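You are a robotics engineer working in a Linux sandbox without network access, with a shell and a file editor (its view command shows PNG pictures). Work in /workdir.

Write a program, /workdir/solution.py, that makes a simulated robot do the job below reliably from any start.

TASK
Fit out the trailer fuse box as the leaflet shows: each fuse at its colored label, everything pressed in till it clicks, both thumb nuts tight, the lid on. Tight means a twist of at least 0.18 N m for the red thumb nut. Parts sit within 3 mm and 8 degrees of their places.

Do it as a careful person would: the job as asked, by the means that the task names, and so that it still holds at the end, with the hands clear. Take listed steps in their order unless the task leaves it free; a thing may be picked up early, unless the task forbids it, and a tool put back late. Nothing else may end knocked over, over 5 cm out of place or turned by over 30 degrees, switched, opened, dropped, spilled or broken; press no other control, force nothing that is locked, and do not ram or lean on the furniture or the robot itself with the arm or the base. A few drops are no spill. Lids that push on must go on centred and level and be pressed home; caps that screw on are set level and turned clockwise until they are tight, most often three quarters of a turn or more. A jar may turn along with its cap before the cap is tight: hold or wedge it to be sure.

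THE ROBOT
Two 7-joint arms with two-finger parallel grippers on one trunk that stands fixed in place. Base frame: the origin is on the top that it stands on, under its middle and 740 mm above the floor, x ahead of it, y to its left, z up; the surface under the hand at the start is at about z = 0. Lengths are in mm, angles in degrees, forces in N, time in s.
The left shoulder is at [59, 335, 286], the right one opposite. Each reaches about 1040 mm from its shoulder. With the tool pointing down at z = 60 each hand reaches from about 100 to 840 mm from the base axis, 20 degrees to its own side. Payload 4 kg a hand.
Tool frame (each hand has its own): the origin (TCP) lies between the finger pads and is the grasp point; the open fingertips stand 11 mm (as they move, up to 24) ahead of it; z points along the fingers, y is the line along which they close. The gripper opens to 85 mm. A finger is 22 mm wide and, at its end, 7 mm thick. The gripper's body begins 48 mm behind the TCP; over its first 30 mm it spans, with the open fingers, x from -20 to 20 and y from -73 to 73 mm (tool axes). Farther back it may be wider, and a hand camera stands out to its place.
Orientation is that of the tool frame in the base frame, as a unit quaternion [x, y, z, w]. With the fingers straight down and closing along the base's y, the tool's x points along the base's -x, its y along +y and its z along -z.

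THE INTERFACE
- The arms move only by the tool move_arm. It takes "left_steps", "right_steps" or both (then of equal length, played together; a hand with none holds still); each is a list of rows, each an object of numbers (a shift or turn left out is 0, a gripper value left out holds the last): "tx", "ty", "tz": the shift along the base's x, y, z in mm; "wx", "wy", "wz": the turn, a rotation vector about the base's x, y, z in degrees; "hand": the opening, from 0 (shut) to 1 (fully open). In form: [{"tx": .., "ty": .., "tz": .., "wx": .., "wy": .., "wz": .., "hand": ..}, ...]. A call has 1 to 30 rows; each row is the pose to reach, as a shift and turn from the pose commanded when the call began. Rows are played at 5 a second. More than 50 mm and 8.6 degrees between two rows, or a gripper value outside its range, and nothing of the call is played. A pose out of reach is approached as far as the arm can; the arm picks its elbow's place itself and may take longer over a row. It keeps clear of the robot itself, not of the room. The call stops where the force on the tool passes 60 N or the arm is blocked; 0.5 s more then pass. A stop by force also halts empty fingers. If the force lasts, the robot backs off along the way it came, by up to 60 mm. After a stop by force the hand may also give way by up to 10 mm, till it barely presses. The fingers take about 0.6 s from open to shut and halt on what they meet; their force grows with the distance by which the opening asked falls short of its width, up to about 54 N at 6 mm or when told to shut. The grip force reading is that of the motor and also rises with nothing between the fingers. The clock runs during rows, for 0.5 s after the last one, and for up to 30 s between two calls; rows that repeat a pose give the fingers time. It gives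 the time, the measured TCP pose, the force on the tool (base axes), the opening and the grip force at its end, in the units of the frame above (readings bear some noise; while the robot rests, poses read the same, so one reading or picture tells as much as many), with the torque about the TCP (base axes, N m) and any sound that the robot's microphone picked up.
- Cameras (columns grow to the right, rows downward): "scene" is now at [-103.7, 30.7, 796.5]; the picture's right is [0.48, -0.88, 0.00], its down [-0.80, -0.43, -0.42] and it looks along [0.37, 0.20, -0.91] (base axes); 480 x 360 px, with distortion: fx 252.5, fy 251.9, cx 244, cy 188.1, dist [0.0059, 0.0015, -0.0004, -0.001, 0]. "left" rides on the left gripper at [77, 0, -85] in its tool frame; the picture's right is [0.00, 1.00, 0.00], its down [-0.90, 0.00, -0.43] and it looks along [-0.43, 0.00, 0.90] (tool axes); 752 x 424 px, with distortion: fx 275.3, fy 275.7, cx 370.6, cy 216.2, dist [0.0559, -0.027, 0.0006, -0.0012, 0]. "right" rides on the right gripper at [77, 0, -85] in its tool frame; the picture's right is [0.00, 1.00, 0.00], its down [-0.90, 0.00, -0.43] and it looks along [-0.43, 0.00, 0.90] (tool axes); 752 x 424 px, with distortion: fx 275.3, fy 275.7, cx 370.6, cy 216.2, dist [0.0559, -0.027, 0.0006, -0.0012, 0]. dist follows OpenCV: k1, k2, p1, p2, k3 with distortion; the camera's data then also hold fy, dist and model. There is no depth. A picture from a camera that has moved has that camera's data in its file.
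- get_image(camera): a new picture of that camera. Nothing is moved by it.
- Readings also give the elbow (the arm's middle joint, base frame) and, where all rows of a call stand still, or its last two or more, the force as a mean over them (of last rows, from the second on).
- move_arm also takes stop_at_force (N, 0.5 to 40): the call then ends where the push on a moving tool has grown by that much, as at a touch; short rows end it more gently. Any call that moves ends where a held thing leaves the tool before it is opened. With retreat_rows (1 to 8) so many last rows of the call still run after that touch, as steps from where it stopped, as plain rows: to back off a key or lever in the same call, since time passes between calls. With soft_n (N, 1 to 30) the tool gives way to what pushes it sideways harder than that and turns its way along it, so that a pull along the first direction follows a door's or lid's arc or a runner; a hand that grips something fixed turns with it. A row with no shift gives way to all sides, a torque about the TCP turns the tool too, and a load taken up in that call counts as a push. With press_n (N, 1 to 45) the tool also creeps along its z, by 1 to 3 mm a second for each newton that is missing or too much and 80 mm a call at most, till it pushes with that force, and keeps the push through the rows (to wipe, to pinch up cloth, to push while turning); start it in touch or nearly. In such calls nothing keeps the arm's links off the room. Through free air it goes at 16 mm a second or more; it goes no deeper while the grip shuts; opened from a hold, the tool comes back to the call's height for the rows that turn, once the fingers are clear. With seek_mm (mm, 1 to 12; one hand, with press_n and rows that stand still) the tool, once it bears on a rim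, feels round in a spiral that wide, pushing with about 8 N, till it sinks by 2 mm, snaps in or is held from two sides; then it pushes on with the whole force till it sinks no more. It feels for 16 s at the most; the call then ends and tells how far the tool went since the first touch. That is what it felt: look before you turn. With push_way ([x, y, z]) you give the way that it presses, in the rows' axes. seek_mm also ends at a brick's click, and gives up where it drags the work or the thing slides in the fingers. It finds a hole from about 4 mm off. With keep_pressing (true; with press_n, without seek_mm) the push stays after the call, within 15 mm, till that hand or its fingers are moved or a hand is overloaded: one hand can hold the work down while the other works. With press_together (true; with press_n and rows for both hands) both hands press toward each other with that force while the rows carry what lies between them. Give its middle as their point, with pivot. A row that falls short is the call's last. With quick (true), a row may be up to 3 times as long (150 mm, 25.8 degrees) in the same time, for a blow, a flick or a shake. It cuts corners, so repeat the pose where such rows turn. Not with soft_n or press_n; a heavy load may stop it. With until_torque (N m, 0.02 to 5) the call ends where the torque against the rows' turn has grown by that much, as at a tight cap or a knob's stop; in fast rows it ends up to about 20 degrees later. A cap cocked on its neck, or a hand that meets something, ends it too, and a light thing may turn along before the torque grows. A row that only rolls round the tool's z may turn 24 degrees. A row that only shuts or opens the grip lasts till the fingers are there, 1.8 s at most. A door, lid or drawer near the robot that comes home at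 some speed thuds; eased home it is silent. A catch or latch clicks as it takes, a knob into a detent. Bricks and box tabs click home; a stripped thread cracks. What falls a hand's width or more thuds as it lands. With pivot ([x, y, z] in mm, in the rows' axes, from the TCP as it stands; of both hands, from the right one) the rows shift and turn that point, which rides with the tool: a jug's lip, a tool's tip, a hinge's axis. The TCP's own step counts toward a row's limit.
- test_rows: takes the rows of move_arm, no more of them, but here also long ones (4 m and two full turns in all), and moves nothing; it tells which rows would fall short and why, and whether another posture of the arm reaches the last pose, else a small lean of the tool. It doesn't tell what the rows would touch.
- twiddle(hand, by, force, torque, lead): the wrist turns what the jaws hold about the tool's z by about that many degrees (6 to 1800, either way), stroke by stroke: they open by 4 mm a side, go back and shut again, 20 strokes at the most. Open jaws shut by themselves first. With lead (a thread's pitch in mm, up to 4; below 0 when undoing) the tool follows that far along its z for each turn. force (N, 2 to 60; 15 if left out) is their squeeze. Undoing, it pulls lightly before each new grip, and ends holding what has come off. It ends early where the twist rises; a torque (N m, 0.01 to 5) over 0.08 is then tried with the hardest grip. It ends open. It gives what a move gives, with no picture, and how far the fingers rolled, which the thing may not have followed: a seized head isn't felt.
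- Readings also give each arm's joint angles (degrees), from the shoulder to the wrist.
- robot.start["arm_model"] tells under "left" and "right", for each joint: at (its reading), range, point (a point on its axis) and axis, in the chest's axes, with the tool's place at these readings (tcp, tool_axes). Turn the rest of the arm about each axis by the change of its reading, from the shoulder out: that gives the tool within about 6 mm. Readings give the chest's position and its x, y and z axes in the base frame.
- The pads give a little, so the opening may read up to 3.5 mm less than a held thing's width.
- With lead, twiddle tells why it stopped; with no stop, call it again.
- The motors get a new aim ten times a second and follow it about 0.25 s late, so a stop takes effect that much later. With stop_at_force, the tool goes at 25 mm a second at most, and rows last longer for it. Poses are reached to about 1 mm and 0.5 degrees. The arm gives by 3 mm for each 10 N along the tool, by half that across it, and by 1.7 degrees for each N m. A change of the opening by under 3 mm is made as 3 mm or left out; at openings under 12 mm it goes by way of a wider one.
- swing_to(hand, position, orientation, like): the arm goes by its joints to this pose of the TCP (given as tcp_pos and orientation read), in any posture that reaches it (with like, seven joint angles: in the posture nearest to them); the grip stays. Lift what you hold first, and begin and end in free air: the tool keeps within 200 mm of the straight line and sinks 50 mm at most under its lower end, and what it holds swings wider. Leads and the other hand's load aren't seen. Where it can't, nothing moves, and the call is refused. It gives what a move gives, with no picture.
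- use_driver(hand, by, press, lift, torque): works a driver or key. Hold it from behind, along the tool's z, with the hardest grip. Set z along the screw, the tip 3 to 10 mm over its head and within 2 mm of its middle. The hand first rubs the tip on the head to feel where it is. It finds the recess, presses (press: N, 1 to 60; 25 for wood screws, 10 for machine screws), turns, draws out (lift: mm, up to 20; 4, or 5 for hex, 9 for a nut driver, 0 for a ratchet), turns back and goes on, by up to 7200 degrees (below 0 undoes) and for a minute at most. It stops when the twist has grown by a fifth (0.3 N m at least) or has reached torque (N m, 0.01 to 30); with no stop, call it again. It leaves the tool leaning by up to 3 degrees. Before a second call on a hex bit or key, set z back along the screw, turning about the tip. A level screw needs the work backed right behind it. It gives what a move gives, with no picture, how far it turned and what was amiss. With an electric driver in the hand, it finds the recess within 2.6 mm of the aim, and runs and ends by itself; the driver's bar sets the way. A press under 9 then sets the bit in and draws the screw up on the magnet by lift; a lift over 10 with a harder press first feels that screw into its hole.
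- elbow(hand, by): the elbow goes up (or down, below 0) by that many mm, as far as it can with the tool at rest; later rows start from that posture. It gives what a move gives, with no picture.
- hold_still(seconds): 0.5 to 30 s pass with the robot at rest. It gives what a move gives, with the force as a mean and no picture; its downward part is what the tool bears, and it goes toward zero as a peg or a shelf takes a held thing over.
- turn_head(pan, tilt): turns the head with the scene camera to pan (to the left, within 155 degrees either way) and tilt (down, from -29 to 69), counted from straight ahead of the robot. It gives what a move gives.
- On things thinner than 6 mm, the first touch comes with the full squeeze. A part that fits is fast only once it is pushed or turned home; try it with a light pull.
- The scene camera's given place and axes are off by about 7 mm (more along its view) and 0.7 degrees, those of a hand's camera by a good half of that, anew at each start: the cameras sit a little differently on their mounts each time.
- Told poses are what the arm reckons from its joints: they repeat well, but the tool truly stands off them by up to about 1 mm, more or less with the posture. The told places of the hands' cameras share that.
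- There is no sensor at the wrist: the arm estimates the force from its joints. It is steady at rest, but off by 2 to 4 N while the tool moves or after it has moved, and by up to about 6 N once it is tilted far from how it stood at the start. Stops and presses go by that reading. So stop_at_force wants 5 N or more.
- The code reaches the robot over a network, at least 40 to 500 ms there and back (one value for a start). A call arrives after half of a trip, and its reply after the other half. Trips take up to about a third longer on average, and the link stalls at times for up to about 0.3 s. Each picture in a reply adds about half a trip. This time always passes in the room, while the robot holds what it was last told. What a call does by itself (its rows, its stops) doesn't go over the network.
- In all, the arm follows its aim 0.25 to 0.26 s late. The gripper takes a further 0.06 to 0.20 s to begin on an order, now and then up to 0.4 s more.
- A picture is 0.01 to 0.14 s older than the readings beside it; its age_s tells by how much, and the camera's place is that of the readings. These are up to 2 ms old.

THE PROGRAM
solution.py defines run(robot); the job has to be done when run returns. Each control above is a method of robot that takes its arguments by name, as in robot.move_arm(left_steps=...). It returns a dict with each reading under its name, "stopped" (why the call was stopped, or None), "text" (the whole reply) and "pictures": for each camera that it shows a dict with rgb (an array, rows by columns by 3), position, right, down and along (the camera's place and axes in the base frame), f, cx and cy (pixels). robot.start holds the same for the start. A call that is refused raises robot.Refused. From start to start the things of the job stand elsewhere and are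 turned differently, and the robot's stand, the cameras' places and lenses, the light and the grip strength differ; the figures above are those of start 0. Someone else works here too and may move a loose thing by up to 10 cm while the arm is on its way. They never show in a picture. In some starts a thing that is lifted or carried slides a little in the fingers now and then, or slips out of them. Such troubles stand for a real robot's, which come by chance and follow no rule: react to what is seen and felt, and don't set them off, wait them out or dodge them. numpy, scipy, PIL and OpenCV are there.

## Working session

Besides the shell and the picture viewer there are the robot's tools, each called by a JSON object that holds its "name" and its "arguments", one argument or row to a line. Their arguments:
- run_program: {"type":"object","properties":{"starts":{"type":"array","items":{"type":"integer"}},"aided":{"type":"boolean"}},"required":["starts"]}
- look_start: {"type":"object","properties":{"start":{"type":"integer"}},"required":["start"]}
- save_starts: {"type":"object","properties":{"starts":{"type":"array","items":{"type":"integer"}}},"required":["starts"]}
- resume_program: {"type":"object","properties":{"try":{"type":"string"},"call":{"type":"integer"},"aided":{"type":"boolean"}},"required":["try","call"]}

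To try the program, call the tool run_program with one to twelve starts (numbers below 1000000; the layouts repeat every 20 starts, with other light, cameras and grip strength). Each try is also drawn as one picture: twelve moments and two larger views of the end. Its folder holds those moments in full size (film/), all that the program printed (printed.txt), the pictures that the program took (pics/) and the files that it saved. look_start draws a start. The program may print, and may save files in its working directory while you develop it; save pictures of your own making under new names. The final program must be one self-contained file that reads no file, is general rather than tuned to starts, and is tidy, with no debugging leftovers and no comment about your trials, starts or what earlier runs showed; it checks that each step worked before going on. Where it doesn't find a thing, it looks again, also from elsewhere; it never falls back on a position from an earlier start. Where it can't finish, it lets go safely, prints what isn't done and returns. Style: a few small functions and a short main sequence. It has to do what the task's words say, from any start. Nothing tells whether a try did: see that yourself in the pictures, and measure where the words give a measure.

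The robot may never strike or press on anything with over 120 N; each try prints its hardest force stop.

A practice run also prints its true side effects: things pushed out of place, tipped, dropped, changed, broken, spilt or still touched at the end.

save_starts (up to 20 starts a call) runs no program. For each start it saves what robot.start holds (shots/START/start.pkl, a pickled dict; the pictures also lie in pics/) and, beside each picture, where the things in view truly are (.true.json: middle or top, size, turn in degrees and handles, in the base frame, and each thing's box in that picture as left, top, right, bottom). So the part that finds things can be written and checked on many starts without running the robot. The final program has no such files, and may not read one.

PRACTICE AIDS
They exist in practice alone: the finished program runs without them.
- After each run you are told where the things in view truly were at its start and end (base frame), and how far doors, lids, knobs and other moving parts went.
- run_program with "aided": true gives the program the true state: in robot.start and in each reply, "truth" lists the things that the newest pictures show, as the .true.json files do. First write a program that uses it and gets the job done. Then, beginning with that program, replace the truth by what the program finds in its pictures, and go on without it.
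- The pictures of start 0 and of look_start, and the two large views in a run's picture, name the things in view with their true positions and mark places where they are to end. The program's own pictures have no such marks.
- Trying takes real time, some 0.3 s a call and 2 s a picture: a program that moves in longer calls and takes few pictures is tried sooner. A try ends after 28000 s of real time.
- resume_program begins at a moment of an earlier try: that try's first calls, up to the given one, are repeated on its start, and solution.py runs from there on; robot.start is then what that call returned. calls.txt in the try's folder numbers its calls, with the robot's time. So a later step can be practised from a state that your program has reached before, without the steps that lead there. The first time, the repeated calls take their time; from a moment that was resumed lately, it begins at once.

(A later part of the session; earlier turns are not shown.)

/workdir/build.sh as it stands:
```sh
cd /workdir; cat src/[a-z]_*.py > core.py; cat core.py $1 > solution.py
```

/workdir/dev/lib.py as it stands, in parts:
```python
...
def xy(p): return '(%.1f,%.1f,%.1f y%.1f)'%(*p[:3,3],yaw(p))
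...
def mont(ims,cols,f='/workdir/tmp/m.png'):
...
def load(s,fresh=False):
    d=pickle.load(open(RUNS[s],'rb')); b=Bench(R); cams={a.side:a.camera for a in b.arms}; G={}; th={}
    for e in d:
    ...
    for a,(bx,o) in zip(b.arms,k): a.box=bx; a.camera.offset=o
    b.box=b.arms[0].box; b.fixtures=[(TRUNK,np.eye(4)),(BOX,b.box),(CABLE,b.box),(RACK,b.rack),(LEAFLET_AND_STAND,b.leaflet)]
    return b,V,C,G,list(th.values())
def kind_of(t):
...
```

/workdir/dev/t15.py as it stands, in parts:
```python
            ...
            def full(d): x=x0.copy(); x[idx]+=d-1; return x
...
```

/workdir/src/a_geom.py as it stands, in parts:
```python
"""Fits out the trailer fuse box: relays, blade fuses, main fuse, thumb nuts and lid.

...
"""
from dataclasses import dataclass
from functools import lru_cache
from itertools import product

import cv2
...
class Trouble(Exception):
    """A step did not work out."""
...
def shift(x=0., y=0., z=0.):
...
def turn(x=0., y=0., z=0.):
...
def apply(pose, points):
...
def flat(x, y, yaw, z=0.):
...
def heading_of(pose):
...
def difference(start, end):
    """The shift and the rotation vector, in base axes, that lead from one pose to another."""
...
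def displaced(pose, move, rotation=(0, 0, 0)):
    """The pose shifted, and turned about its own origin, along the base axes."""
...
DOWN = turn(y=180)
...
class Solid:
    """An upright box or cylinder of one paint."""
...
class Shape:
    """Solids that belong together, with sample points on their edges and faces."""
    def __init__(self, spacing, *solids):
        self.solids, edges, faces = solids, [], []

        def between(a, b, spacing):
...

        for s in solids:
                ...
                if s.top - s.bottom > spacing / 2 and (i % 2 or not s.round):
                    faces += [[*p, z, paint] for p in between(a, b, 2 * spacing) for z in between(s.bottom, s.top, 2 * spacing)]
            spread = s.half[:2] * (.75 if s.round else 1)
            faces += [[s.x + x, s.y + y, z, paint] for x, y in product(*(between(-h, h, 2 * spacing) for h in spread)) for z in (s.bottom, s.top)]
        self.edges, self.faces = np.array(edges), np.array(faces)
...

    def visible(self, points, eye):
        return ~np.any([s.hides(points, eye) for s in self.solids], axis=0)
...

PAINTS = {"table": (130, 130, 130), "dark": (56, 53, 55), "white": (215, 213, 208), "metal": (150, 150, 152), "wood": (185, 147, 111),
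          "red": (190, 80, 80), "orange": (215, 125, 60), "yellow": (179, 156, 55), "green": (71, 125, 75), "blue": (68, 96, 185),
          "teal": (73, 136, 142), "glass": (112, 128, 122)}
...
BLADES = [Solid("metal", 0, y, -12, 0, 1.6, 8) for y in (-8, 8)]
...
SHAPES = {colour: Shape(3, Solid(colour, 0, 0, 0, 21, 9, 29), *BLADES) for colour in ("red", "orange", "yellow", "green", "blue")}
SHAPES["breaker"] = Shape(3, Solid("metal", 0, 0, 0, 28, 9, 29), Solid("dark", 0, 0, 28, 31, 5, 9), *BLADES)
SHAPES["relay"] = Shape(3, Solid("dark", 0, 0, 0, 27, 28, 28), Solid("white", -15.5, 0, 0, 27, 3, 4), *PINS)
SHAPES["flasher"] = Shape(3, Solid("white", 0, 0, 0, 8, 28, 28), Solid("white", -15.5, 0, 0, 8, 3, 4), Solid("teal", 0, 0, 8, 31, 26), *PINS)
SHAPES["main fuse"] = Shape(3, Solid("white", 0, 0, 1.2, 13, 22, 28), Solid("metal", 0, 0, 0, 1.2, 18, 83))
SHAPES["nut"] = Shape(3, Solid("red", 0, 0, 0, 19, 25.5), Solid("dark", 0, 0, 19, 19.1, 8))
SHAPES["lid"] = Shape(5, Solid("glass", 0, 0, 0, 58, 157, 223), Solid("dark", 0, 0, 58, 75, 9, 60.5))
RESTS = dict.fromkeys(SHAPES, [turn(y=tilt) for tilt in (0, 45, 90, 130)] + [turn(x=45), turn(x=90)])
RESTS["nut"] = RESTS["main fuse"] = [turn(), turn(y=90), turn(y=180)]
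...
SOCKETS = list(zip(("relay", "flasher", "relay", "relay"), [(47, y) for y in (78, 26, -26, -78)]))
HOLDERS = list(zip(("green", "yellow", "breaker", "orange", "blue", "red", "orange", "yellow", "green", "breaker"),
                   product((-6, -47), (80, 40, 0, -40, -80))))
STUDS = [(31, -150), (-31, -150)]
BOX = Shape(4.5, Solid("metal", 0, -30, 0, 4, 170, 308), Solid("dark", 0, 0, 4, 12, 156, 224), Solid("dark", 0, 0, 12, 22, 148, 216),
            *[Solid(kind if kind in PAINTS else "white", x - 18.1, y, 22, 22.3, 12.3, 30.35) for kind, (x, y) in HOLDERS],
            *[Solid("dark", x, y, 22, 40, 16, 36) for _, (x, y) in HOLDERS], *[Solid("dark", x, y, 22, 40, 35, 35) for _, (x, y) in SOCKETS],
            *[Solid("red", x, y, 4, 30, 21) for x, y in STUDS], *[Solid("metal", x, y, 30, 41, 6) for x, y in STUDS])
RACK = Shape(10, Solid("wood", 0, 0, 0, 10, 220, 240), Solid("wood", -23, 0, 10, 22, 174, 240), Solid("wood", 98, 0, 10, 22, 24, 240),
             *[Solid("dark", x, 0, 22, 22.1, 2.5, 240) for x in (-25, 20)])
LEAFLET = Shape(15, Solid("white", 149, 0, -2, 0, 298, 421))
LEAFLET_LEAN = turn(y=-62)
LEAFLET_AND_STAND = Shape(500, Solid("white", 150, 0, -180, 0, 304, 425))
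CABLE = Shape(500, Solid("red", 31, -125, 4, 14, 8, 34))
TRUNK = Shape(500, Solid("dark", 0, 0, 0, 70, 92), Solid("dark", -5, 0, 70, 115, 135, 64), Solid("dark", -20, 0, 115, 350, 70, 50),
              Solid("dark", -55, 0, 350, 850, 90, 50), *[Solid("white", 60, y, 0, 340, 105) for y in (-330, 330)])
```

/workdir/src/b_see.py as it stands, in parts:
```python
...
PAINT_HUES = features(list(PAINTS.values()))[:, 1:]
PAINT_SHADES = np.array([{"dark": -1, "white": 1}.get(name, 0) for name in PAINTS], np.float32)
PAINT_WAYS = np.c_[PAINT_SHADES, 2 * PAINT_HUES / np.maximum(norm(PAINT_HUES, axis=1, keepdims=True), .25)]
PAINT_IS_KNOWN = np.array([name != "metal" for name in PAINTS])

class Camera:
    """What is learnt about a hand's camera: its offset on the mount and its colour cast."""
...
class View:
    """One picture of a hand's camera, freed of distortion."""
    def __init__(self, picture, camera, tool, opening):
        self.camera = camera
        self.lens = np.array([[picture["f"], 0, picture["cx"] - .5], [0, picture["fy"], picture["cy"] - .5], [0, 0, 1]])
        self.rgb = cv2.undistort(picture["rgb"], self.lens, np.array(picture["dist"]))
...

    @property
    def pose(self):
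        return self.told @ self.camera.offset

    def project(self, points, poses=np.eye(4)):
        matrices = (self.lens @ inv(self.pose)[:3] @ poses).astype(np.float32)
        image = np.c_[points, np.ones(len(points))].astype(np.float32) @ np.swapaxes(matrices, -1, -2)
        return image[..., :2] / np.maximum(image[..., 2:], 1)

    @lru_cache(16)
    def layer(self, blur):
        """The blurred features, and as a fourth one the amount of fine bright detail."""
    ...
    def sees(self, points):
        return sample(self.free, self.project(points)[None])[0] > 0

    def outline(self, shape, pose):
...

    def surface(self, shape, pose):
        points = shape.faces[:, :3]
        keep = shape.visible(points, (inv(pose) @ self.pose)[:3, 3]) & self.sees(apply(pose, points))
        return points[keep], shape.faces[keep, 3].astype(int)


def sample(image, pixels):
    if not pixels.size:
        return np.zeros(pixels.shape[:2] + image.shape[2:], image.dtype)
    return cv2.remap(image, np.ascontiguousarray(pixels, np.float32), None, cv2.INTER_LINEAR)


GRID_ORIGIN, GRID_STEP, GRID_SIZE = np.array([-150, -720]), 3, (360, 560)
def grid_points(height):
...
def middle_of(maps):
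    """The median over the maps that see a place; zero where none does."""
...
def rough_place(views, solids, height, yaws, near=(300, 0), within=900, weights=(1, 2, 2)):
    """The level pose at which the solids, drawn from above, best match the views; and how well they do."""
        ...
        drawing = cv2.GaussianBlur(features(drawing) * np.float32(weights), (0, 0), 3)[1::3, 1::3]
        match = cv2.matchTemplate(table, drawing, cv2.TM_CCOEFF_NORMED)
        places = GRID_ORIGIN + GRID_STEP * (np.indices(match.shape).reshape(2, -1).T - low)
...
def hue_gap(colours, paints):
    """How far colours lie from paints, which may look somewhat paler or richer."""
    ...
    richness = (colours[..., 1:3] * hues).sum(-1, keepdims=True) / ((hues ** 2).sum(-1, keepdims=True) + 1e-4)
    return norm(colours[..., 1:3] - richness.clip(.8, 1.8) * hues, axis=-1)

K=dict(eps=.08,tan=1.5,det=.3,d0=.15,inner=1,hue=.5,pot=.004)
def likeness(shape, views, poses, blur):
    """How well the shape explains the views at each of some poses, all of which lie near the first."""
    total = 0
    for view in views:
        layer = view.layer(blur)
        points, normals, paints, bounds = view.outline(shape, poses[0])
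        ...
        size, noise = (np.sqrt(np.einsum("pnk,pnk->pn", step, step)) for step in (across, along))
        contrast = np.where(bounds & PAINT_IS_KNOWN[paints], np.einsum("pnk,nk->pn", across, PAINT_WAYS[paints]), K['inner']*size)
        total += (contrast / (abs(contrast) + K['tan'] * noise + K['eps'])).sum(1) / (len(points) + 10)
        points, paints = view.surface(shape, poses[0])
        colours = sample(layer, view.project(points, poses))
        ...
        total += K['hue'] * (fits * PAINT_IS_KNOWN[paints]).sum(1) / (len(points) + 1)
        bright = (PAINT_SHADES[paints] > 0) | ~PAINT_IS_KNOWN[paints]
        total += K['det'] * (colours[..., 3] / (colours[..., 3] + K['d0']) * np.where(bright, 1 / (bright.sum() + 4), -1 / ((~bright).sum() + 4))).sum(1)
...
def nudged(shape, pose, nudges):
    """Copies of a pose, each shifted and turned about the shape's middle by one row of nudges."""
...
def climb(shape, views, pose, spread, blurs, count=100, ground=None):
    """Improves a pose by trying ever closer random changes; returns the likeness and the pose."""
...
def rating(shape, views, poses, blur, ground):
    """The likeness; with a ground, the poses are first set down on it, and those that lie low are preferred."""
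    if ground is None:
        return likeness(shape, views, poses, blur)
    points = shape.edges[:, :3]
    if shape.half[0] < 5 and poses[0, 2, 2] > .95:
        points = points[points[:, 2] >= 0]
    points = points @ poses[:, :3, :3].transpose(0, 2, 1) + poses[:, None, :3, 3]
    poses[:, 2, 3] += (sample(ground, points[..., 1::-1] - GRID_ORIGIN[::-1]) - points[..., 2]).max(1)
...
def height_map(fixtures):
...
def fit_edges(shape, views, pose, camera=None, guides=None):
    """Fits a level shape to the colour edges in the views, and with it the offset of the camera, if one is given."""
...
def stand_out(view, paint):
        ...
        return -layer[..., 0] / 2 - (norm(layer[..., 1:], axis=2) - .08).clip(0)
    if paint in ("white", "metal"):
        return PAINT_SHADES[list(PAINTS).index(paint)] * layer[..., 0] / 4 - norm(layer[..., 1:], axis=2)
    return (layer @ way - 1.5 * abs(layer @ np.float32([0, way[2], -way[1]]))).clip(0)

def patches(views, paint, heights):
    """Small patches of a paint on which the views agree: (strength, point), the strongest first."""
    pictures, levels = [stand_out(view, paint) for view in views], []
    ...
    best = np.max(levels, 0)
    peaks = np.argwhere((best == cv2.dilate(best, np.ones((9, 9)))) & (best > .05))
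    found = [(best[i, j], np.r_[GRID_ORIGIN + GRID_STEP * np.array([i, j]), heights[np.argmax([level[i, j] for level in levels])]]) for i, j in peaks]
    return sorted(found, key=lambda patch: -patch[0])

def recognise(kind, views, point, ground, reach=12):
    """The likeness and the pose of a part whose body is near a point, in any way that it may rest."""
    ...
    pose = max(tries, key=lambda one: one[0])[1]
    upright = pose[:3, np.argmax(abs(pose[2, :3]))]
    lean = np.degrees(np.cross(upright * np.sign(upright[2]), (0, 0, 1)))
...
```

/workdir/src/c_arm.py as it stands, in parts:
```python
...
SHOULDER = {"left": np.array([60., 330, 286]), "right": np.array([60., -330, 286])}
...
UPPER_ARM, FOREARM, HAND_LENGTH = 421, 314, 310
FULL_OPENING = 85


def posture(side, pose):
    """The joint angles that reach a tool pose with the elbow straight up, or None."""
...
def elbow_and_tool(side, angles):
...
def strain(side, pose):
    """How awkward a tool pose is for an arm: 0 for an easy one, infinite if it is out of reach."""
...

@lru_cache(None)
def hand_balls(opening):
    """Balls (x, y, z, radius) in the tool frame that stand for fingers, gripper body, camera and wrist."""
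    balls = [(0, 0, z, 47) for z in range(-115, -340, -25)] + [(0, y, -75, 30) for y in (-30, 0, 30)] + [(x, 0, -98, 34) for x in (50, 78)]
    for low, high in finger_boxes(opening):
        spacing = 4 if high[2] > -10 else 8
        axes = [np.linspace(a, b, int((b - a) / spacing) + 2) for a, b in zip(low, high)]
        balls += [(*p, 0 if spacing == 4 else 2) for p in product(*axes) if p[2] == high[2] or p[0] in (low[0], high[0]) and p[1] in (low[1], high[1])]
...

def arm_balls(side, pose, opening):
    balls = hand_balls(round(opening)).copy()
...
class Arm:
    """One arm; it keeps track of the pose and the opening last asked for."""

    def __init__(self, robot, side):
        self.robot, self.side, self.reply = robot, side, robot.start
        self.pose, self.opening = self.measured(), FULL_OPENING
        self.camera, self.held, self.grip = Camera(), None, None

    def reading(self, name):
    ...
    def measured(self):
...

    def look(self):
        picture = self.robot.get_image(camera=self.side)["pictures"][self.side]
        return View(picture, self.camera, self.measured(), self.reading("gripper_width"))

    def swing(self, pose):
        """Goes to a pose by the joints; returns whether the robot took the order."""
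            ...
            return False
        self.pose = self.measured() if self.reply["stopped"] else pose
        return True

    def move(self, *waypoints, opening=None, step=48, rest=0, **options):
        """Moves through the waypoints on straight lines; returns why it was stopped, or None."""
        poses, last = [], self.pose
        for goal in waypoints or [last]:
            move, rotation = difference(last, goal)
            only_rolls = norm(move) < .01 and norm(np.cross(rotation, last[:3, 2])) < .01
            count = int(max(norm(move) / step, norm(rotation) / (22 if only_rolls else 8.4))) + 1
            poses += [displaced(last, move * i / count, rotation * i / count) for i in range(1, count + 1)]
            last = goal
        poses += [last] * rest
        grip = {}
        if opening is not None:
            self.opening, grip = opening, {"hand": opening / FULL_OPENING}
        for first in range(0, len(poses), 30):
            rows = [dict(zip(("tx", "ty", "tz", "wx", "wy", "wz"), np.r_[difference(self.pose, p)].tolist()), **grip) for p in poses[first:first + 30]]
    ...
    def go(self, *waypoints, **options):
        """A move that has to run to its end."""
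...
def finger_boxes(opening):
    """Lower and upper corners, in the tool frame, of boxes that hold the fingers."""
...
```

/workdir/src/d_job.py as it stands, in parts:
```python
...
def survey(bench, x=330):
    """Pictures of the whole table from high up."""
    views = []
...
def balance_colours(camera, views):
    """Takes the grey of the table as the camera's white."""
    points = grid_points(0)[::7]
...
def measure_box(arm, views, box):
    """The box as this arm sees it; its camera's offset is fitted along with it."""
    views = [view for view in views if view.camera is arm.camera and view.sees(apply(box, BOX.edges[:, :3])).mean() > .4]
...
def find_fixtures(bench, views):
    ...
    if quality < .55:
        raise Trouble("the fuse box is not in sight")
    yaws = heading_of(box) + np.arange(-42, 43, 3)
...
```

```bash
cd /workdir && git init -q 2>/dev/null; python - <<'E'
p='src/a_geom.py'; s=open(p).read()
s=s.replace('"metal": (150, 150, 152), "wood"','"metal": (150, 150, 152), "mirror": (150, 150, 152), "wood"')
s=s.replace('Solid("metal", 0, 0, 0, 28, 9, 29)','Solid("mirror", 0, 0, 0, 28, 9, 29)').replace('Solid("metal", 0, 0, 0, 1.2, 18, 83)','Solid("mirror", 0, 0, 0, 1.2, 18, 83)').replace('Solid("metal", 0, -30, 0, 4, 170, 308)','Solid("mirror", 0, -30, 0, 4, 170, 308)')
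s=s.replace('''RESTS = dict.fromkeys''','''BODIES = {shape: Shape(3, *shape.solids[:-2]) for shape in SHAPES.values() if shape.solids[-1] is BLADES[-1]}
RESTS = dict.fromkeys''')
s=s.replace('''RACK = Shape(''','''SLOTS = [shift(x, y, 22) for x, y in product((-25, 20), range(-92, 93, 46))]
RACK = Shape(''')
s=s.replace('''        self.solids, edges, faces = solids, [], []
''','''        self.solids, edges, faces = solids, [], []
''')
open(p,'w').write(s)

p='src/b_see.py'; s=open(p).read()
s=s.replace('np.array([name != "metal" for name in PAINTS])','''np.array([name not in ("metal", "mirror") for name in PAINTS])
PAINT_GLINTS = np.array([name in ("metal", "white") for name in PAINTS])''')
s=s.replace("bright = (PAINT_SHADES[paints] > 0) | ~PAINT_IS_KNOWN[paints]","bright = PAINT_GLINTS[paints]")
s=s.replace("        self.camera = camera\n","        self.camera, self.blockers = camera, []\n")
s=s.replace('''        return sample(self.free, self.project(points)[None])[0] > 0
''','''        """Which points the picture shows. Blockers, if there are any, take the place of the fingers' mask."""
        pixels = self.project(points)
        if not self.blockers:
            return sample(self.free, pixels[None])[0] > 0
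        clear = [shape.visible(apply(inv(pose), points), (inv(pose) @ self.pose)[:3, 3]) for shape, pose in self.blockers]
        return np.all(clear, 0) & (abs(pixels - self.lens[:2, 2]) < (350, 200)).all(1)
''')
s=s.replace('''    if ground is None:
        return likeness(shape, views, poses, blur)
    points = shape.edges[:, :3]
    if shape.half[0] < 5 and poses[0, 2, 2] > .95:
        points = points[points[:, 2] >= 0]
    points = points @ poses''','''    if ground is None:
        return likeness(shape, views, poses, blur)
    if poses[0, 2, 2] > .95:
        shape = BODIES.get(shape, shape)
    points = shape.edges[:, :3] @ poses''')
s=s.replace('''    if paint in ("white", "metal"):
        return PAINT_SHADES[list(PAINTS).index(paint)] * layer[..., 0] / 4 - norm(layer[..., 1:], axis=2)
''','''    if paint == "white":
        return layer[..., 0] / 2 - norm(layer[..., 1:], axis=2)
    if paint == "mirror":
        return cv2.GaussianBlur(abs(layer[..., 0] - cv2.GaussianBlur(layer[..., 0], (0, 0), 12)), (0, 0), 3)
''')
i=s.index("    upright = pose[:3, np.argmax"); 
s=s[:i]+'''    return refine(shape, views, pose, ground)


def refine(shape, views, pose, ground):
    """The likeness and the exact pose of a part that rests about as given: level if it is nearly so, else in any way."""
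    upright = pose[:3, np.argmax(abs(pose[2, :3]))]
    lean = np.degrees(np.cross(upright * np.sign(upright[2]), (0, 0, 1)))
    if norm(lean) < 4:
        pose = climb(shape, views, nudged(shape, pose, np.r_[0, 0, 0, lean][None])[0], (1, 1, 0, 0, 0, 2), (2, 1, 1, 1, 1), 60, ground)[1]
    else:
        pose = climb(shape, views, pose, (.8, .8, .4, 2, 2, 2), (1,) * 5)[1]
    return likeness(BODIES.get(shape, shape) if pose[2, 2] > .95 else shape, views, pose[None], 1)[0], pose
'''
open(p,'w').write(s)

p='src/c_arm.py'; s=open(p).read()
s=s.replace('''def arm_balls''','''@lru_cache(None)
def hand_shape(opening):
    boxes = finger_boxes(opening) + [((20, -34, -132), (112, 34, -86))]
    return Shape(500, Solid("dark", 0, 0, -340, -75, 84), *[Solid("dark", (a + d) / 2, (b + e) / 2, c, f, d - a, e - b) for (a, b, c), (d, e, f) in boxes])


def arm_balls''')
s=s.replace('''    def look(self):''','''    @property
    def width(self):
        return float(self.reading("gripper_width"))

    @property
    def hand(self):
        return hand_shape(round(self.width)), self.measured()

    def look(self):''')
s=s.replace('self.measured(), self.reading("gripper_width"))','self.measured(), self.width)')
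s=s.replace('''        self.pose = self.measured() if self.reply["stopped"] else pose
        return True''','''        self.pose = self.measured() if self.reply["stopped"] else pose
        if self.reply["stopped"]:
            raise Trouble(self.reply["stopped"])
        return True''')
s=s.replace("self.camera, self.held, self.grip = Camera(), None, None","self.camera, self.box, self.held, self.grip = Camera(), None, None, None")
open(p,'w').write(s)
E
rm src/d_job.py
cat > src/d_bench.py <<'E'


# ---------------------------------------------------------------- moving about the bench

@dataclass(eq=False)
class Part:
    kind: str
    pose: np.ndarray
    measured: bool = False
    fitted: bool = False

    @property
    def shape(self):
        return SHAPES[self.kind]

    @property
    def middle(self):
        return apply(self.pose, (0, 0, self.shape.top / 2))


class Bench:
    """The two arms and what is known of the things around them."""

    def __init__(self, robot):
        self.robot, self.arms = robot, [Arm(robot, side) for side in SHOULDER]
        self.fixtures, self.parts, self.views, self.blanks = {TRUNK: np.eye(4)}, [], [], []
        self.ground = None

    def other(self, arm):
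        return self.arms[arm is self.arms[0]]

    def loose(self, kind=None):
        return [part for part in self.parts if not part.fitted and kind in (None, part.kind)]

    def gap(self, balls, but=None, floor=0):
        things = [*self.fixtures.items(), *((part.shape, part.pose) for part in self.parts if part is not but)]
        return min((balls[:, 2] - balls[:, 3]).min() - floor, *(shape.gap(balls, pose) for shape, pose in things))

    def room(self, arm, pose, opening, but=None):
        """The clearance of an arm at a pose; below zero if it collides or can't reach."""
        return -np.inf if posture(arm.side, pose) is None else self.gap(arm_balls(arm.side, pose, opening), but)

    def leeway(self, arm, pose, floor=0):
        """The clearance of an arm and of what it carries, from the other hand too."""
        if posture(arm.side, pose) is None:
            return -np.inf
        balls = arm_balls(arm.side, pose, arm.width)
        if arm.held:
            balls = np.r_[balls, arm.held.shape.balls(pose @ inv(arm.grip.pose))]
        shape, place = self.other(arm).hand
        return min(self.gap(balls, floor=floor), shape.gap(balls, place))


def way_out(bench, arm, pose, height, pull):
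    """Poses that back the tool out to a height, part of the way also toward the shoulder; None if something is in the way."""
    inward = (SHOULDER[arm.side] - pose[:3, 3]) * (1, 1, 0)
    first, last = (pose @ shift(z=-max(0, z - pose[2, 3]) / max(-pose[2, 2], .5)) for z in (LOWEST_WAY, height))
    last = displaced(last, pull * inward / norm(inward))
    if all(bench.leeway(arm, between) > 6 for between in np.linspace(first, last, 6)[1:]):
        return [first, last]


def route(bench, arm, goal):
    """The lowest free way to a goal: poses that lead out, across (as the joints swing) and in."""
    for height, *pulls in sorted(product((LOWEST_WAY, 150, 200, 260, 330, 400), (0, 150), (0, 150)), key=sum):
        out, back = (way_out(bench, arm, pose, height, pull) for pose, pull in zip((arm.pose, goal), pulls))
        if out and back:
            first, last = posture(arm.side, out[-1]), posture(arm.side, back[-1])
            first[6] += 360 * np.round((arm.reading("joint angles") - first)[[4, 6]].sum() / 360)
            across = [elbow_and_tool(arm.side, angles)[1] for angles in np.linspace(first, last, int(abs(last - first).max() / 4) + 2)]
            if all(bench.leeway(arm, pose, floor=66) > 12 for pose in across):
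                return out, across[1:], [back[0], goal]
    raise Trouble("there is no free way for the arm")


def travel(bench, arm, goal, opening=None):
    """Takes the tool up, across and down to the goal."""
    out, across, back = route(bench, arm, goal)
    if abs(posture(arm.side, across[-1]) - arm.reading("joint angles")).max() > 35:
        arm.go(*out)
        half = len(across) // 2
        if arm.swing(across[-1]):
            across = []
        elif arm.swing(across[half]):
            across = [] if arm.swing(across[-1]) else across[half:]
        out = []
    arm.go(*out, *across[1:-1:2], *across[-1:], *back, opening=opening, rest=1)
    if norm(difference(goal, arm.measured())[0]) > 4:
        raise Trouble("the arm fell short")


def park(bench, arm):
    outward = np.sign(SHOULDER[arm.side][1])
    goal = flat(290, 600 * outward, 170 * outward, 330) @ DOWN
    if norm(difference(arm.pose, goal)[0]) > 5:
        travel(bench, arm, goal, None if arm.held else FULL_OPENING)


def swing_cost(arm, pose):
    return abs(posture(arm.side, pose) - arm.reading("joint angles")).max() / 150


def viewpoints(bench, arm, spot, height):
    """Free tool poses from which the hand's camera looks down on a spot, each with its awkwardness."""
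    found = []
    for yaw, (ahead, aside), higher in product(range(0, 360, 20), ((40, 0), (-20, 0), (-75, 0), (0, 80), (0, -80)), (0, 70)):
        pose = flat(*spot[:2], yaw, height + higher) @ shift(-ahead, aside) @ DOWN
        cost = strain(arm.side, pose) + abs(ahead - 40) / 80 + abs(aside) / 80 + higher / 50
        if cost < np.inf and bench.room(arm, pose, FULL_OPENING) > 15:
            found.append((cost, pose))
    return found


def pick_viewpoints(choices, count):
    """A few easy viewpoints from different sides, and their cost."""
    picked, total = [], 0
    for _ in range(count):
        costs = [cost + sum(3 * (pose[:3, 0] @ other[:3, 0] + .5).clip(0) for other in picked) for cost, pose in choices]
        picked += [choices[np.argmin(costs)][1]] if choices else []
        total += min(costs, default=np.inf)
    return total, picked


def look_round(bench, spot, height, count=3, arms=None):
    """Pictures of a spot from several sides, taken by the arm that gets there best."""
    plans = [(*pick_viewpoints(viewpoints(bench, arm, spot, height), count), arm) for arm in arms or bench.arms]
    _, poses, arm = min(plans, key=lambda plan: plan[0] + norm(plan[2].pose[:2, 3] - spot[:2]) / 500)
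    park(bench, bench.other(arm))
    views = []
    for pose in sorted(poses, key=lambda pose: posture(arm.side, pose)[6], reverse=bool(arm.reading("joint angles")[6] > 0)):
        with suppress(Trouble):
            travel(bench, arm, pose, FULL_OPENING)
            views.append(arm.look())
    if not views:
        raise Trouble("no camera gets to the spot")
    return views
E
cat > src/e_find.py <<'E'


# ---------------------------------------------------------------- finding the things

NEEDED = Counter([kind for kind, _ in SOCKETS + HOLDERS] + ["main fuse", "nut", "nut", "lid"])
GLIMPSE, CLOSE_LOOK = .15, .25


def survey(bench, x=330):
    """Pictures of the whole table from high up."""
    views = []
    for arm in sorted(bench.arms, key=lambda arm: abs(arm.pose[1, 3])):
        outward = np.sign(SHOULDER[arm.side][1])
        for y, yaw in ((150, 90), (150, -90), (450, -90), (450, 90)):
            with suppress(Trouble):
                travel(bench, arm, flat(x, y * outward, yaw * outward, 380) @ DOWN, FULL_OPENING)
                views.append(arm.look())
        park(bench, arm)
    return views


def balance_colours(camera, views):
    """Takes the grey of the table as the camera's white."""
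    points = grid_points(0)[::7]
    points = points[(abs(points[:, :2] - (280, 100)) < (220, 450)).all(1)]
    colours = np.concatenate([sample(v.rgb, v.project(points[v.sees(points)])[None])[0] for v in views if v.camera is camera]) + np.float32(1)
    camera.cast = np.median(colours / colours.mean(1, keepdims=True), 0)
    View.layer.cache_clear()


def measure_box(arm, views, box):
    """The box as this arm sees it; its camera's offset is fitted along with it."""
    views = [view for view in views if view.camera is arm.camera and view.sees(apply(box, BOX.edges[:, :3])).mean() > .4]
    guides = [climb(BOX, [view], box, (4, 4, 3, 0, 0, 1), (4, 3, 2, 2, 1, 1), 50)[1] for view in views]
    return fit_edges(BOX, views, box, arm.camera, guides)


def place_leaflet(bench, box):
    rows = [np.array([box @ flat(x, y, yaw) @ LEAFLET_LEAN for x, y in product(np.r_[180:330:8, 100:180:8], np.r_[0:160:10, -160:0:10])])
            for yaw in range(-24, 25, 3)]
    leaflet = np.concatenate(rows)[np.argmax([likeness(LEAFLET, bench.views, poses, 3) for poses in rows])]
    bench.fixtures[LEAFLET_AND_STAND] = climb(LEAFLET, bench.views, leaflet, (4, 4, 0, 0, 0, 1), (3, 2, 2))[1]


def place_box(bench):
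    """Finds the box and calibrates both hands' cameras on it."""
    for x in (330, 250, 420):
        bench.views += survey(bench, x)
        for arm in bench.arms:
            balance_colours(arm.camera, bench.views)
        box, quality = rough_place(bench.views, BOX.solids, 22, range(0, 360, 3))
        if quality > .55:
            break
    else:
        raise Trouble("the fuse box is not in sight")
    place_leaflet(bench, box)
    for arm in bench.arms:
        bench.views += look_round(bench, apply(box, (0, -30, 0)), 165, arms=[arm])
        arm.box, arm.camera.doubt = measure_box(arm, bench.views, box), 2
    if norm(np.ravel(difference(*(arm.box for arm in bench.arms)))) > 4:
        raise Trouble("the two hands don't agree on the place of the fuse box")
    bench.fixtures[BOX] = bench.fixtures[CABLE] = arm.box
    place_leaflet(bench, arm.box)


def place_rack(bench):
    """Finds the rack and looks at it from close by; returns these views."""
    box = bench.fixtures[BOX]
    rack = rough_place(bench.views, RACK.solids[:3], 22, heading_of(box) + np.arange(-42, 43, 3), box[:2, 3], 600, (.3, 2, 2))[0]
    rack = max((climb(RACK, bench.views, rack @ turn(z=yaw), (8, 8, 0, 0, 0, 2), (4, 3, 2, 2, 1), 60) for yaw in (-10, 0, 10)), key=itemgetter(0))[1]
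    views = look_round(bench, apply(rack, (-30, 0, 0)), 165)
    bench.fixtures[RACK] = climb(RACK, views, rack, (1.5, 1.5, 0, 0, 0, .5), (2, 2, 1, 1, 1), 60)[1]
    bench.ground = height_map([(shape, bench.fixtures[shape]) for shape in (BOX, CABLE, RACK)])
    return views


def stock_slots(bench, views):
    """Notes the fuses that stand in the rack's slits."""
    for slot in SLOTS:
        pose = bench.fixtures[RACK] @ slot
        fits = {kind: climb(BODIES[shape], views, pose, (1, 1, 0, 0, 0, 1), (2, 1, 1), 40) for kind, shape in SHAPES.items() if shape in BODIES}
        kind = max(fits, key=lambda kind: fits[kind][0] - .2 * (kind == "breaker"))
        if fits[kind][0] > CLOSE_LOOK:
            bench.parts.append(Part(kind, fits[kind][1], measured=True))


def best_views(views, spot):
    around = spot + 20 * np.array([(1, 0, 0), (-1, 0, 0), (0, 1, 0), (0, -1, 0)])
    return sorted((view for view in views if view.sees(around).all()), key=lambda view: norm(view.pose[:3, 3] - spot))[:3]


def is_open(bench, spot):
    """Whether a spot near the box might hold a part that isn't known yet."""
    ball = np.r_[spot, 0][None]
    taken = [(shape, pose) for shape, pose in bench.fixtures.items() if shape is not RACK] + [(part.shape, part.pose) for part in bench.parts]
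    return (norm(apply(inv(bench.fixtures[BOX]), spot) - (0, -130, 0)) < 560 and all(shape.gap(ball, pose) > 2 for shape, pose in taken)
            and all(norm(spot[:2] - blank[:2]) > 20 for blank in bench.blanks))


def take_stock(bench, views, kind):
    """Notes the likeliest places of the parts of a kind that are still missing."""
    missing = NEEDED[kind] - sum(part.kind == kind for part in bench.parts)
    if missing and kind == "lid":
        pose, quality = rough_place(views, SHAPES[kind].solids, 60, range(0, 180, 5), weights=(1, 6, 6))
        bench.parts += [Part(kind, pose)] * bool(quality > .3)
    elif missing > 0:
        paint = "teal" if kind == "flasher" else SHAPES[kind].solids[0].paint
        spots = [spot for spot in patches(views, paint, (8, 20, 32, 44)) if is_open(bench, spot) and best_views(views, spot)]
        fits = [recognise(kind, best_views(views, spot), spot, bench.ground) for spot in spots[:missing + (6 if paint == "dark" else 2)]]
        for score, pose in sorted(fits, key=itemgetter(0), reverse=True):
            part = Part(kind, pose)
            if missing and score > GLIMPSE and is_open(bench, part.middle):
                bench.parts.append(part)
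                missing -= 1


def measure(bench, part, views):
    """Fits a part anew to close views of its place; forgets it if it isn't there."""
    if part.kind == "lid":
        score, pose = climb(part.shape, views, part.pose, (8, 8, 0, 0, 0, 4), (4, 4, 3, 3, 2, 2, 1, 1))
    else:
        score, pose = recognise(part.kind, views, part.middle, bench.ground)
    if score > CLOSE_LOOK:
        part.pose, part.measured = pose, True
    else:
        bench.parts.remove(part)
        bench.blanks.append(part.middle)


def examine(bench, part):
    """Looks at a part and its neighbours from close by."""
    views = look_round(bench, part.middle, 175 if part.kind == "lid" else 112)
    for other in bench.loose():
        if other is part or not other.measured and norm(other.middle - part.middle) < 70:
            measure(bench, other, views)
            take_stock(bench, views, other.kind)


def find(bench, kind):
    """A loose part of a kind, measured from close by. Looks again, and from elsewhere, if none is known."""
    for x in (330, 230, 430, None):
        for _ in range(4):
            if not bench.loose(kind):
                take_stock(bench, bench.views, kind)
            for part in sorted(bench.loose(kind), key=lambda part: not part.measured)[:1]:
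                if not part.measured:
                    examine(bench, part)
                if part.measured:
                    return part
        if x:
            bench.views, bench.blanks = survey(bench, x), []
    raise Trouble(f"no {kind} is to be found")


def get_bearings(bench):
    """Finds the box, the leaflet, the rack and the loose parts."""
    place_box(bench)
    views = place_rack(bench)
    stock_slots(bench, views)
    bench.views += views
    for kind in sorted(NEEDED, key=lambda kind: (kind == "relay", kind != "nut")):
        take_stock(bench, views if kind in ("nut", "main fuse") else bench.views, kind)
E
python - <<'E'
p='/workdir/src/a_geom.py'; s=open(p).read()
s=s.replace('''from dataclasses import dataclass
from functools import lru_cache
from itertools import product
''','''from collections import Counter
from contextlib import suppress
from dataclasses import dataclass, replace
from functools import lru_cache
from itertools import product
from operator import itemgetter
''')
s=s.replace('''    def visible(self''','''    def balls(self, pose):
        return np.pad(apply(pose, self.edges[::3, :3]), ((0, 0), (0, 1)))

    def visible(self''')
open(p,'w').write(s)
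p='/workdir/src/b_see.py'; s=open(p).read()
s=s.replace('''on which the views agree: (strength, point), the strongest first.''','''on which the views agree, the strongest first.''')
i=s.index("    found = [(best[i, j]"); j=s.index("def recognise")
s=s[:i]+'''    peaks = sorted(peaks, key=lambda cell: -best[tuple(cell)])
    return [np.r_[GRID_ORIGIN + GRID_STEP * cell, heights[np.argmax([level[tuple(cell)] for level in levels])]] for cell in peaks]


'''+s[j:]
s=s.replace("(best > .05)","(best > .1)")
open(p,'w').write(s)
p='/workdir/src/c_arm.py'; s=open(p).read()
s=s.replace("FULL_OPENING = 85\n","FULL_OPENING, LOWEST_WAY = 85, 110\n")
s=s.replace('''        for goal in waypoints or [last]:
            move, rotation = difference(last, goal)
''','''        for goal in waypoints:
            move, rotation = difference(last, goal)
''').replace("count = int(max(norm(move) / step, norm(rotation) / (22 if only_rolls else 8.4))) + 1","count = int(max(norm(move) / step, norm(rotation) / (22 if only_rolls else 8.4)) + .999)")
s=s.replace('''        poses += [last] * rest
        grip = {}
        if opening is not None:
            self.opening, grip = opening, {"hand": opening / FULL_OPENING}
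''','''        poses += [last] * rest
        grip = {} if opening is None else {"hand": min(opening / FULL_OPENING, 1)}
''')
s=s.replace("self.pose, self.opening = self.measured(), FULL_OPENING","self.pose = self.measured()").replace("it keeps track of the pose and the opening last asked for","it keeps track of the pose last asked for")
open(p,'w').write(s)
E
sh build.sh ""; cd dev; python - <<'E'
s=open('lib.py').read()
s=s.replace("b.fixtures=[(TRUNK,np.eye(4)),(BOX,b.box),(CABLE,b.box),(RACK,b.rack),(LEAFLET_AND_STAND,b.leaflet)]","b.fixtures={TRUNK:np.eye(4),BOX:b.box,CABLE:b.box,RACK:b.rack,LEAFLET_AND_STAND:b.leaflet}; b.views=V+C; b.ground=height_map([(k,b.fixtures[k]) for k in (BOX,CABLE,RACK)])")
open('lib.py','w').write(s)
E
cat > t18.py <<'E'
from lib import *
for s in map(int,sys.argv[1:]):
    b,V,C,G,T=load(s); t0=time.time(); RV=[v for t,g in G.items() if t[0]=='rack' for v in g]
    if len(RV)<3: continue
    core.look_round=lambda *a,**k:RV
    place_rack(b); o=xy(b.fixtures[RACK])
    for slot in SLOTS:
        pose=b.fixtures[RACK]@slot; W=best_views(RV,pose[:3,3]+(0,0,10))
        fits={k:climb(BODIES[sh],W,pose,(1,1,0,0,0,1),(2,1,1),40) for k,sh in SHAPES.items() if sh in BODIES}
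        tr=[t for t in T if norm(np.array(t['centre'][:2])-pose[:2,3])<8 and t['tilt']<5]; k=kind_of(tr[0]) if tr else None
        best=max((x for x in fits if x not in(k,'breaker')),key=lambda x:fits[x][0])
        o+=' |%s %s o%.2f b%.2f'%(str(k)[:2],'%.2f'%fits[k][0] if k else '',fits[best][0],fits['breaker'][0])
    print(s,o,'%.0f'%(time.time()-t0))
E
export OMP_NUM_THREADS=1; python t18.py 1 3 4 5 6 > ../tmp/a.txt & python t18.py 7 8 9 11 12; wait; cat ../tmp/a.txt
```

```text
7 (384.7,-69.9,0.0 y-0.1) |br 0.41 o-0.24 b0.41 |gr 0.17 o-0.17 b0.27 |ye 0.35 o-0.03 b0.24 |re 0.43 o0.16 b0.31 |No  o-0.21 b0.22 |br 0.42 o-0.25 b0.42 |gr 0.28 o-0.11 b0.24 |ye 0.38 o-0.02 b0.26 |bl 0.26 o-0.49 b0.27 |No  o-0.19 b0.18 4
1 (284.9,-69.3,0.0 y0.1) |br 0.40 o-0.20 b0.40 |gr 0.10 o-0.17 b0.22 |ye 0.32 o-0.02 b0.20 |re 0.40 o0.16 b0.26 |No  o-0.17 b0.17 |br 0.41 o-0.21 b0.41 |gr 0.20 o-0.06 b0.21 |ye 0.29 o-0.02 b0.20 |bl 0.20 o-0.42 b0.30 |No  o-0.04 b0.25 4
3 (384.8,-70.9,0.0 y0.0) |br 0.40 o-0.27 b0.40 |gr 0.22 o-0.09 b0.26 |ye 0.30 o-0.06 b0.18 |re 0.35 o0.03 b0.25 |No  o-0.17 b0.21 |br 0.39 o-0.24 b0.39 |No  o-0.16 b0.16 |ye 0.38 o0.04 b0.20 |No  o-0.14 b0.20 |No  o-0.17 b0.18 4
4 (281.3,-83.3,0.0 y-2.2) |br 0.36 o-0.24 b0.36 |gr 0.26 o-0.04 b0.28 |ye 0.26 o-0.08 b0.23 |re 0.41 o0.11 b0.29 |or 0.43 o0.11 b0.24 |br 0.36 o-0.21 b0.36 |gr 0.25 o-0.06 b0.26 |ye 0.39 o0.03 b0.22 |bl 0.29 o-0.57 b0.27 |No  o-0.25 b0.12 4
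5 (347.5,-117.6,0.0 y4.1) |No  o-0.24 b0.12 |No  o-0.26 b0.09 |No  o-0.20 b0.07 |No  o-0.26 b0.15 |No  o-0.19 b0.14 |No  o-0.26 b0.14 |No  o-0.17 b0.16 |No  o-0.03 b0.17 |re 0.42 o0.07 b0.25 |No  o-0.20 b0.23 4
6 (384.9,-69.4,0.0 y0.2) |br 0.44 o-0.22 b0.44 |gr 0.26 o-0.09 b0.29 |ye 0.29 o-0.05 b0.27 |re 0.44 o0.13 b0.26 |No  o-0.22 b0.18 |br 0.43 o-0.22 b0.43 |gr 0.25 o-0.11 b0.22 |ye 0.35 o0.04 b0.20 |No  o-0.21 b0.16 |No  o-0.23 b0.12 4Traceback (most recent call last):
  File "/workdir/dev/t18.py", line 9, in <module>
    fits={k:climb(BODIES[sh],W,pose,(1,1,0,0,0,1),(2,1,1),40) for k,sh in SHAPES.items() if sh in BODIES}
            ~~~~~^^^^^^^^^^^^^^^^^^^^^^^^^^^^^^^^^^^^^^^^^^^^
  File "/workdir/core.py", line 358, in climb
    best = nudges[np.argsort(-rating(shape, views, poses, blur, ground))[:8]]
                              ~~~~~~^^^^^^^^^^^^^^^^^^^^^^^^^^^^^^^^^^^
  File "/workdir/core.py", line 368, in rating
    return likeness(shape, views, poses, blur)
  File "/workdir/core.py", line 340, in likeness
    return total / len(views)
           ~~~~~~^~~~~~~~~~~~
ZeroDivisionError: division by zero
```

```bash
cd /workdir && python - <<'E'
p='src/b_see.py'; s=open(p).read()
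s=s.replace("PAINT_WAYS[paints]), K['inner']*size)","PAINT_WAYS[paints]), size - noise)")
s=s.replace("    return total / len(views)\n","    return total / max(len(views), 1)\n").replace("    total = 0\n    for view in views:\n        layer = view.layer(blur)","    total = np.zeros(len(poses))\n    for view in views:\n        layer = view.layer(blur)")
open(p,'w').write(s)
E
sh build.sh ""; cd dev; cat > t19.py <<'E'
from lib import *
import matplotlib
E
cat > t19.py <<'E'
from lib import *
im=np.full((600,600,3),255,np.uint8); g=lambda h:(int(300+h[0]*330),int(300-h[1]*330))
COL=dict(red=(0,0,255),orange=(0,140,255),yellow=(0,200,200),green=(0,160,0),blue=(255,0,0),flasher=(180,180,0))
for s in (1,3,4,6,7,9,11,12):
    b,V,C,G,T=load(s); RV=[v for t,g_ in G.items() if t[0]=='rack' for v in g_]
    for t in T:
        k=kind_of(t)
        if k not in COL: continue
        if t['tilt']<5: W=best_views(RV,np.array(t['centre'])); sh=BODIES[SHAPES[k]]; p=flat(*t['centre'][:2],t['yaw']+90,22)
        else:
            W=G.get((t['name'],tuple(t['centre'])),[]); sh=SHAPES[k]
            if not W: continue
            p=recognise(k,W,np.array(t['centre']),b.ground)[1]
        for v in W:
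            pts,pa=v.surface(sh,p); pts=pts[norm(PAINT_HUES[pa],axis=1)>.3]
            for c in sample(v.layer(1),v.project(pts,p)[None])[0][::2]: cv2.circle(im,g(c[1:3]),1,COL[k],-1)
for n in ('red','orange','yellow','green','blue','teal','wood','table'):
    h=PAINT_HUES[list(PAINTS).index(n)]; cv2.line(im,g(h*.8),g(h*1.8),(0,0,0),2)
b,V,C,G,T=load(5); pts=grid_points(22); M=[]
for v in V+C:
    px=v.project(pts).reshape(*GRID_SIZE,2); l=sample(v.rgb/v.camera.cast,px).astype(np.float32); l[sample(v.free,px)==0]=np.nan; M.append(l)
t=cv2.resize(middle_of(np.array(M)).clip(0,255).astype(np.uint8)[80:280,130:330][::-1,::-1,::-1],(600,600))
mont([im,t],2)
E
python t19.py
```

```text
(no output)
```

View /workdir/tmp/m.png

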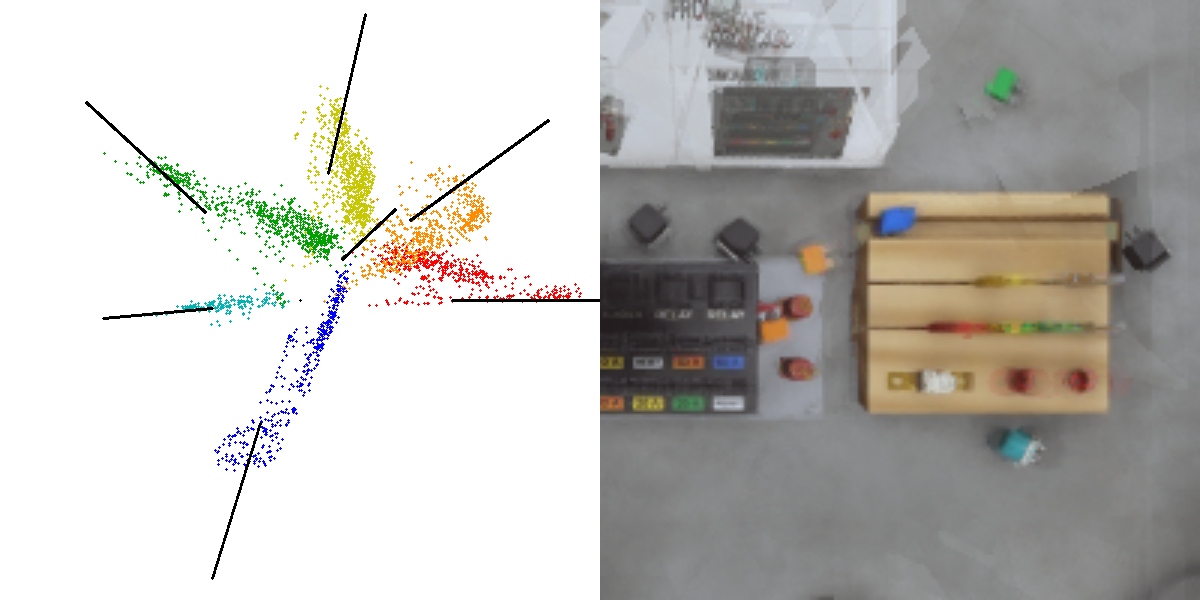

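```bash
cd /workdir && python - <<'E'
p='src/a_geom.py'; s=open(p).read()
s=s.replace("faces += [[*p, z, paint] for p in between(a, b, 2 * spacing)","faces += [[*p, z, *side, paint] for p in between(a, b, 2 * spacing)")
s=s.replace("faces += [[s.x + x, s.y + y, z, paint] for x, y in product(*(between(-h, h, 2 * spacing) for h in spread)) for z in (s.bottom, s.top)]",
"faces += [[s.x + x, s.y + y, z, 0, 0, up, paint] for x, y in product(*(between(-h, h, 2 * spacing) for h in spread))\n                      for z, up in ((s.bottom, -1), (s.top, 1))]")
open(p,'w').write(s)
p='src/b_see.py'; s=open(p).read()
i=s.index("    def surface"); j=s.index("def sample")
s=s[:i]+'''    def surface(self, shape, pose):
        """The visible face points of a shape, their paints, and how squarely they are seen."""
        eye = (inv(pose) @ self.pose)[:3, 3]
        points, normals, paints = np.split(shape.faces, [3, 6], 1)
        facing = ((eye - points) * normals).sum(1) / norm(eye - points, axis=1)
        keep = facing > .1
        keep[keep] = shape.visible(points[keep], eye) & self.sees(apply(pose, points[keep]))
        return points[keep], paints[keep, 0].astype(int), facing[keep] ** 2


'''+s[j:]
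i=s.index("        points, paints = view.surface"); j=s.index("    return total / max")
s=s[:i]+'''        points, paints, weights = view.surface(shape, poses[0])
        colours, glints = sample(layer, view.project(points, poses)), PAINT_GLINTS[paints]
        total += K['hue'] * (np.exp(-(hue_gap(colours, paints) / .2) ** 2) - 1) @ (weights * PAINT_IS_KNOWN[paints]) / (weights.sum() + .1)
        total += K['det'] * colours[..., 3] / (colours[..., 3] + K['d0']) @ np.where(glints, 1 / (glints.sum() + 4), -1 / ((~glints).sum() + 4))
'''+s[j:]
s=s.replace("richness.clip(.8, 1.8)","richness.clip(.7, 1.8)")
s=s.replace("cv2.matchTemplate(table, drawing,","cv2.matchTemplate(table.clip(drawing.min((0, 1)), drawing.max((0, 1))), drawing,")
open(p,'w').write(s)
E
sh build.sh ""; cd dev; export OMP_NUM_THREADS=1; python t18.py 1 3 4 5 6 > ../tmp/a.txt & python t18.py 7 8 9 11 12; wait; cat ../tmp/a.txt
```

```text
7 (384.7,-70.0,0.0 y-0.1) |br 0.31 o-0.24 b0.31 |gr 0.21 o-0.32 b0.12 |ye 0.35 o-0.13 b0.08 |re 0.47 o-0.00 b0.16 |No  o-0.13 b0.11 |br 0.34 o-0.22 b0.34 |gr 0.41 o-0.20 b0.12 |ye 0.40 o-0.10 b0.12 |bl 0.41 o-0.52 b0.15 |No  o-0.14 b0.07 4
8 (303.1,-428.8,-0.0 y16.9) |br 0.28 o-0.15 b0.28 |gr 0.40 o-0.20 b0.11 |ye 0.27 o-0.11 b0.08 |re 0.44 o-0.04 b0.12 |No  o-0.20 b0.10 |br 0.26 o-0.33 b0.26 |gr 0.42 o-0.20 b0.12 |No  o-0.18 b0.02 |No  o-0.11 b0.04 |No  o0.00 b0.00 4
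9 (385.3,-469.9,0.0 y0.0) |br 0.32 o-0.20 b0.32 |gr 0.25 o-0.31 b0.07 |ye 0.38 o-0.11 b0.09 |re 0.45 o-0.02 b0.15 |or 0.43 o0.07 b0.17 |br 0.32 o-0.34 b0.32 |No  o-0.08 b0.06 |ye 0.35 o-0.13 b0.06 |No  o-0.15 b0.03 |No  o-0.12 b0.09 4
11 (385.0,-69.8,0.0 y0.1) |br 0.32 o-0.16 b0.32 |gr 0.33 o-0.22 b0.13 |ye 0.28 o-0.06 b0.10 |re 0.43 o-0.01 b0.15 |or 0.41 o0.06 b0.11 |br 0.37 o-0.17 b0.37 |gr 0.49 o-0.20 b0.16 |No  o-0.12 b0.07 |bl 0.44 o-0.42 b0.17 |No  o-0.25 b0.02 4
12 (366.2,-415.6,0.0 y11.8) |br 0.30 o-0.23 b0.30 |gr 0.36 o-0.25 b0.08 |ye 0.42 o-0.07 b0.13 |re 0.39 o-0.08 b0.14 |or 0.39 o0.06 b0.11 |br 0.29 o-0.35 b0.29 |gr 0.41 o-0.19 b0.11 |ye 0.34 o-0.10 b0.07 |bl 0.39 o-0.46 b0.14 |No  o-0.11 b0.08 4
1 (284.9,-69.3,0.0 y0.1) |br 0.31 o-0.15 b0.31 |gr 0.14 o-0.33 b0.06 |ye 0.34 o-0.16 b0.02 |re 0.46 o-0.01 b0.11 |No  o-0.07 b0.02 |br 0.32 o-0.25 b0.32 |gr 0.35 o-0.19 b0.06 |ye 0.33 o-0.16 b0.03 |bl 0.39 o-0.47 b0.16 |No  o-0.10 b0.17 4
3 (384.7,-71.1,0.0 y0.1) |br 0.31 o-0.19 b0.31 |gr 0.38 o-0.23 b0.11 |ye 0.32 o-0.11 b0.07 |re 0.39 o-0.09 b0.15 |No  o-0.24 b0.09 |br 0.30 o-0.36 b0.30 |No  o-0.12 b0.03 |ye 0.39 o-0.09 b0.04 |No  o-0.09 b0.10 |No  o-0.16 b0.06 4
4 (281.3,-83.1,-0.0 y-2.2) |br 0.26 o-0.22 b0.26 |gr 0.42 o-0.15 b0.15 |ye 0.22 o-0.13 b0.07 |re 0.44 o-0.07 b0.15 |or 0.41 o0.03 b0.10 |br 0.25 o-0.28 b0.25 |gr 0.39 o-0.19 b0.11 |ye 0.42 o-0.08 b0.07 |bl 0.43 o-0.62 b0.16 |No  o-0.22 b0.03 4
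5 (386.1,-120.0,0.0 y-0.1) |br 0.31 o-0.22 b0.31 |gr 0.33 o-0.34 b0.13 |ye 0.36 o-0.07 b0.11 |re 0.49 o0.04 b0.16 |No  o-0.22 b0.14 |br 0.34 o-0.26 b0.34 |No  o-0.10 b0.02 |ye 0.36 o-0.13 b0.07 |No  o-0.14 b0.07 |No  o-0.18 b0.07 4
6 (384.9,-69.3,0.0 y0.1) |br 0.36 o-0.19 b0.36 |gr 0.33 o-0.21 b0.17 |ye 0.25 o-0.10 b0.13 |re 0.45 o-0.03 b0.10 |No  o-0.18 b0.06 |br 0.33 o-0.32 b0.33 |gr 0.41 o-0.22 b0.07 |ye 0.36 o-0.10 b0.02 |No  o-0.14 b0.04 |No  o-0.23 b0.01 4
```

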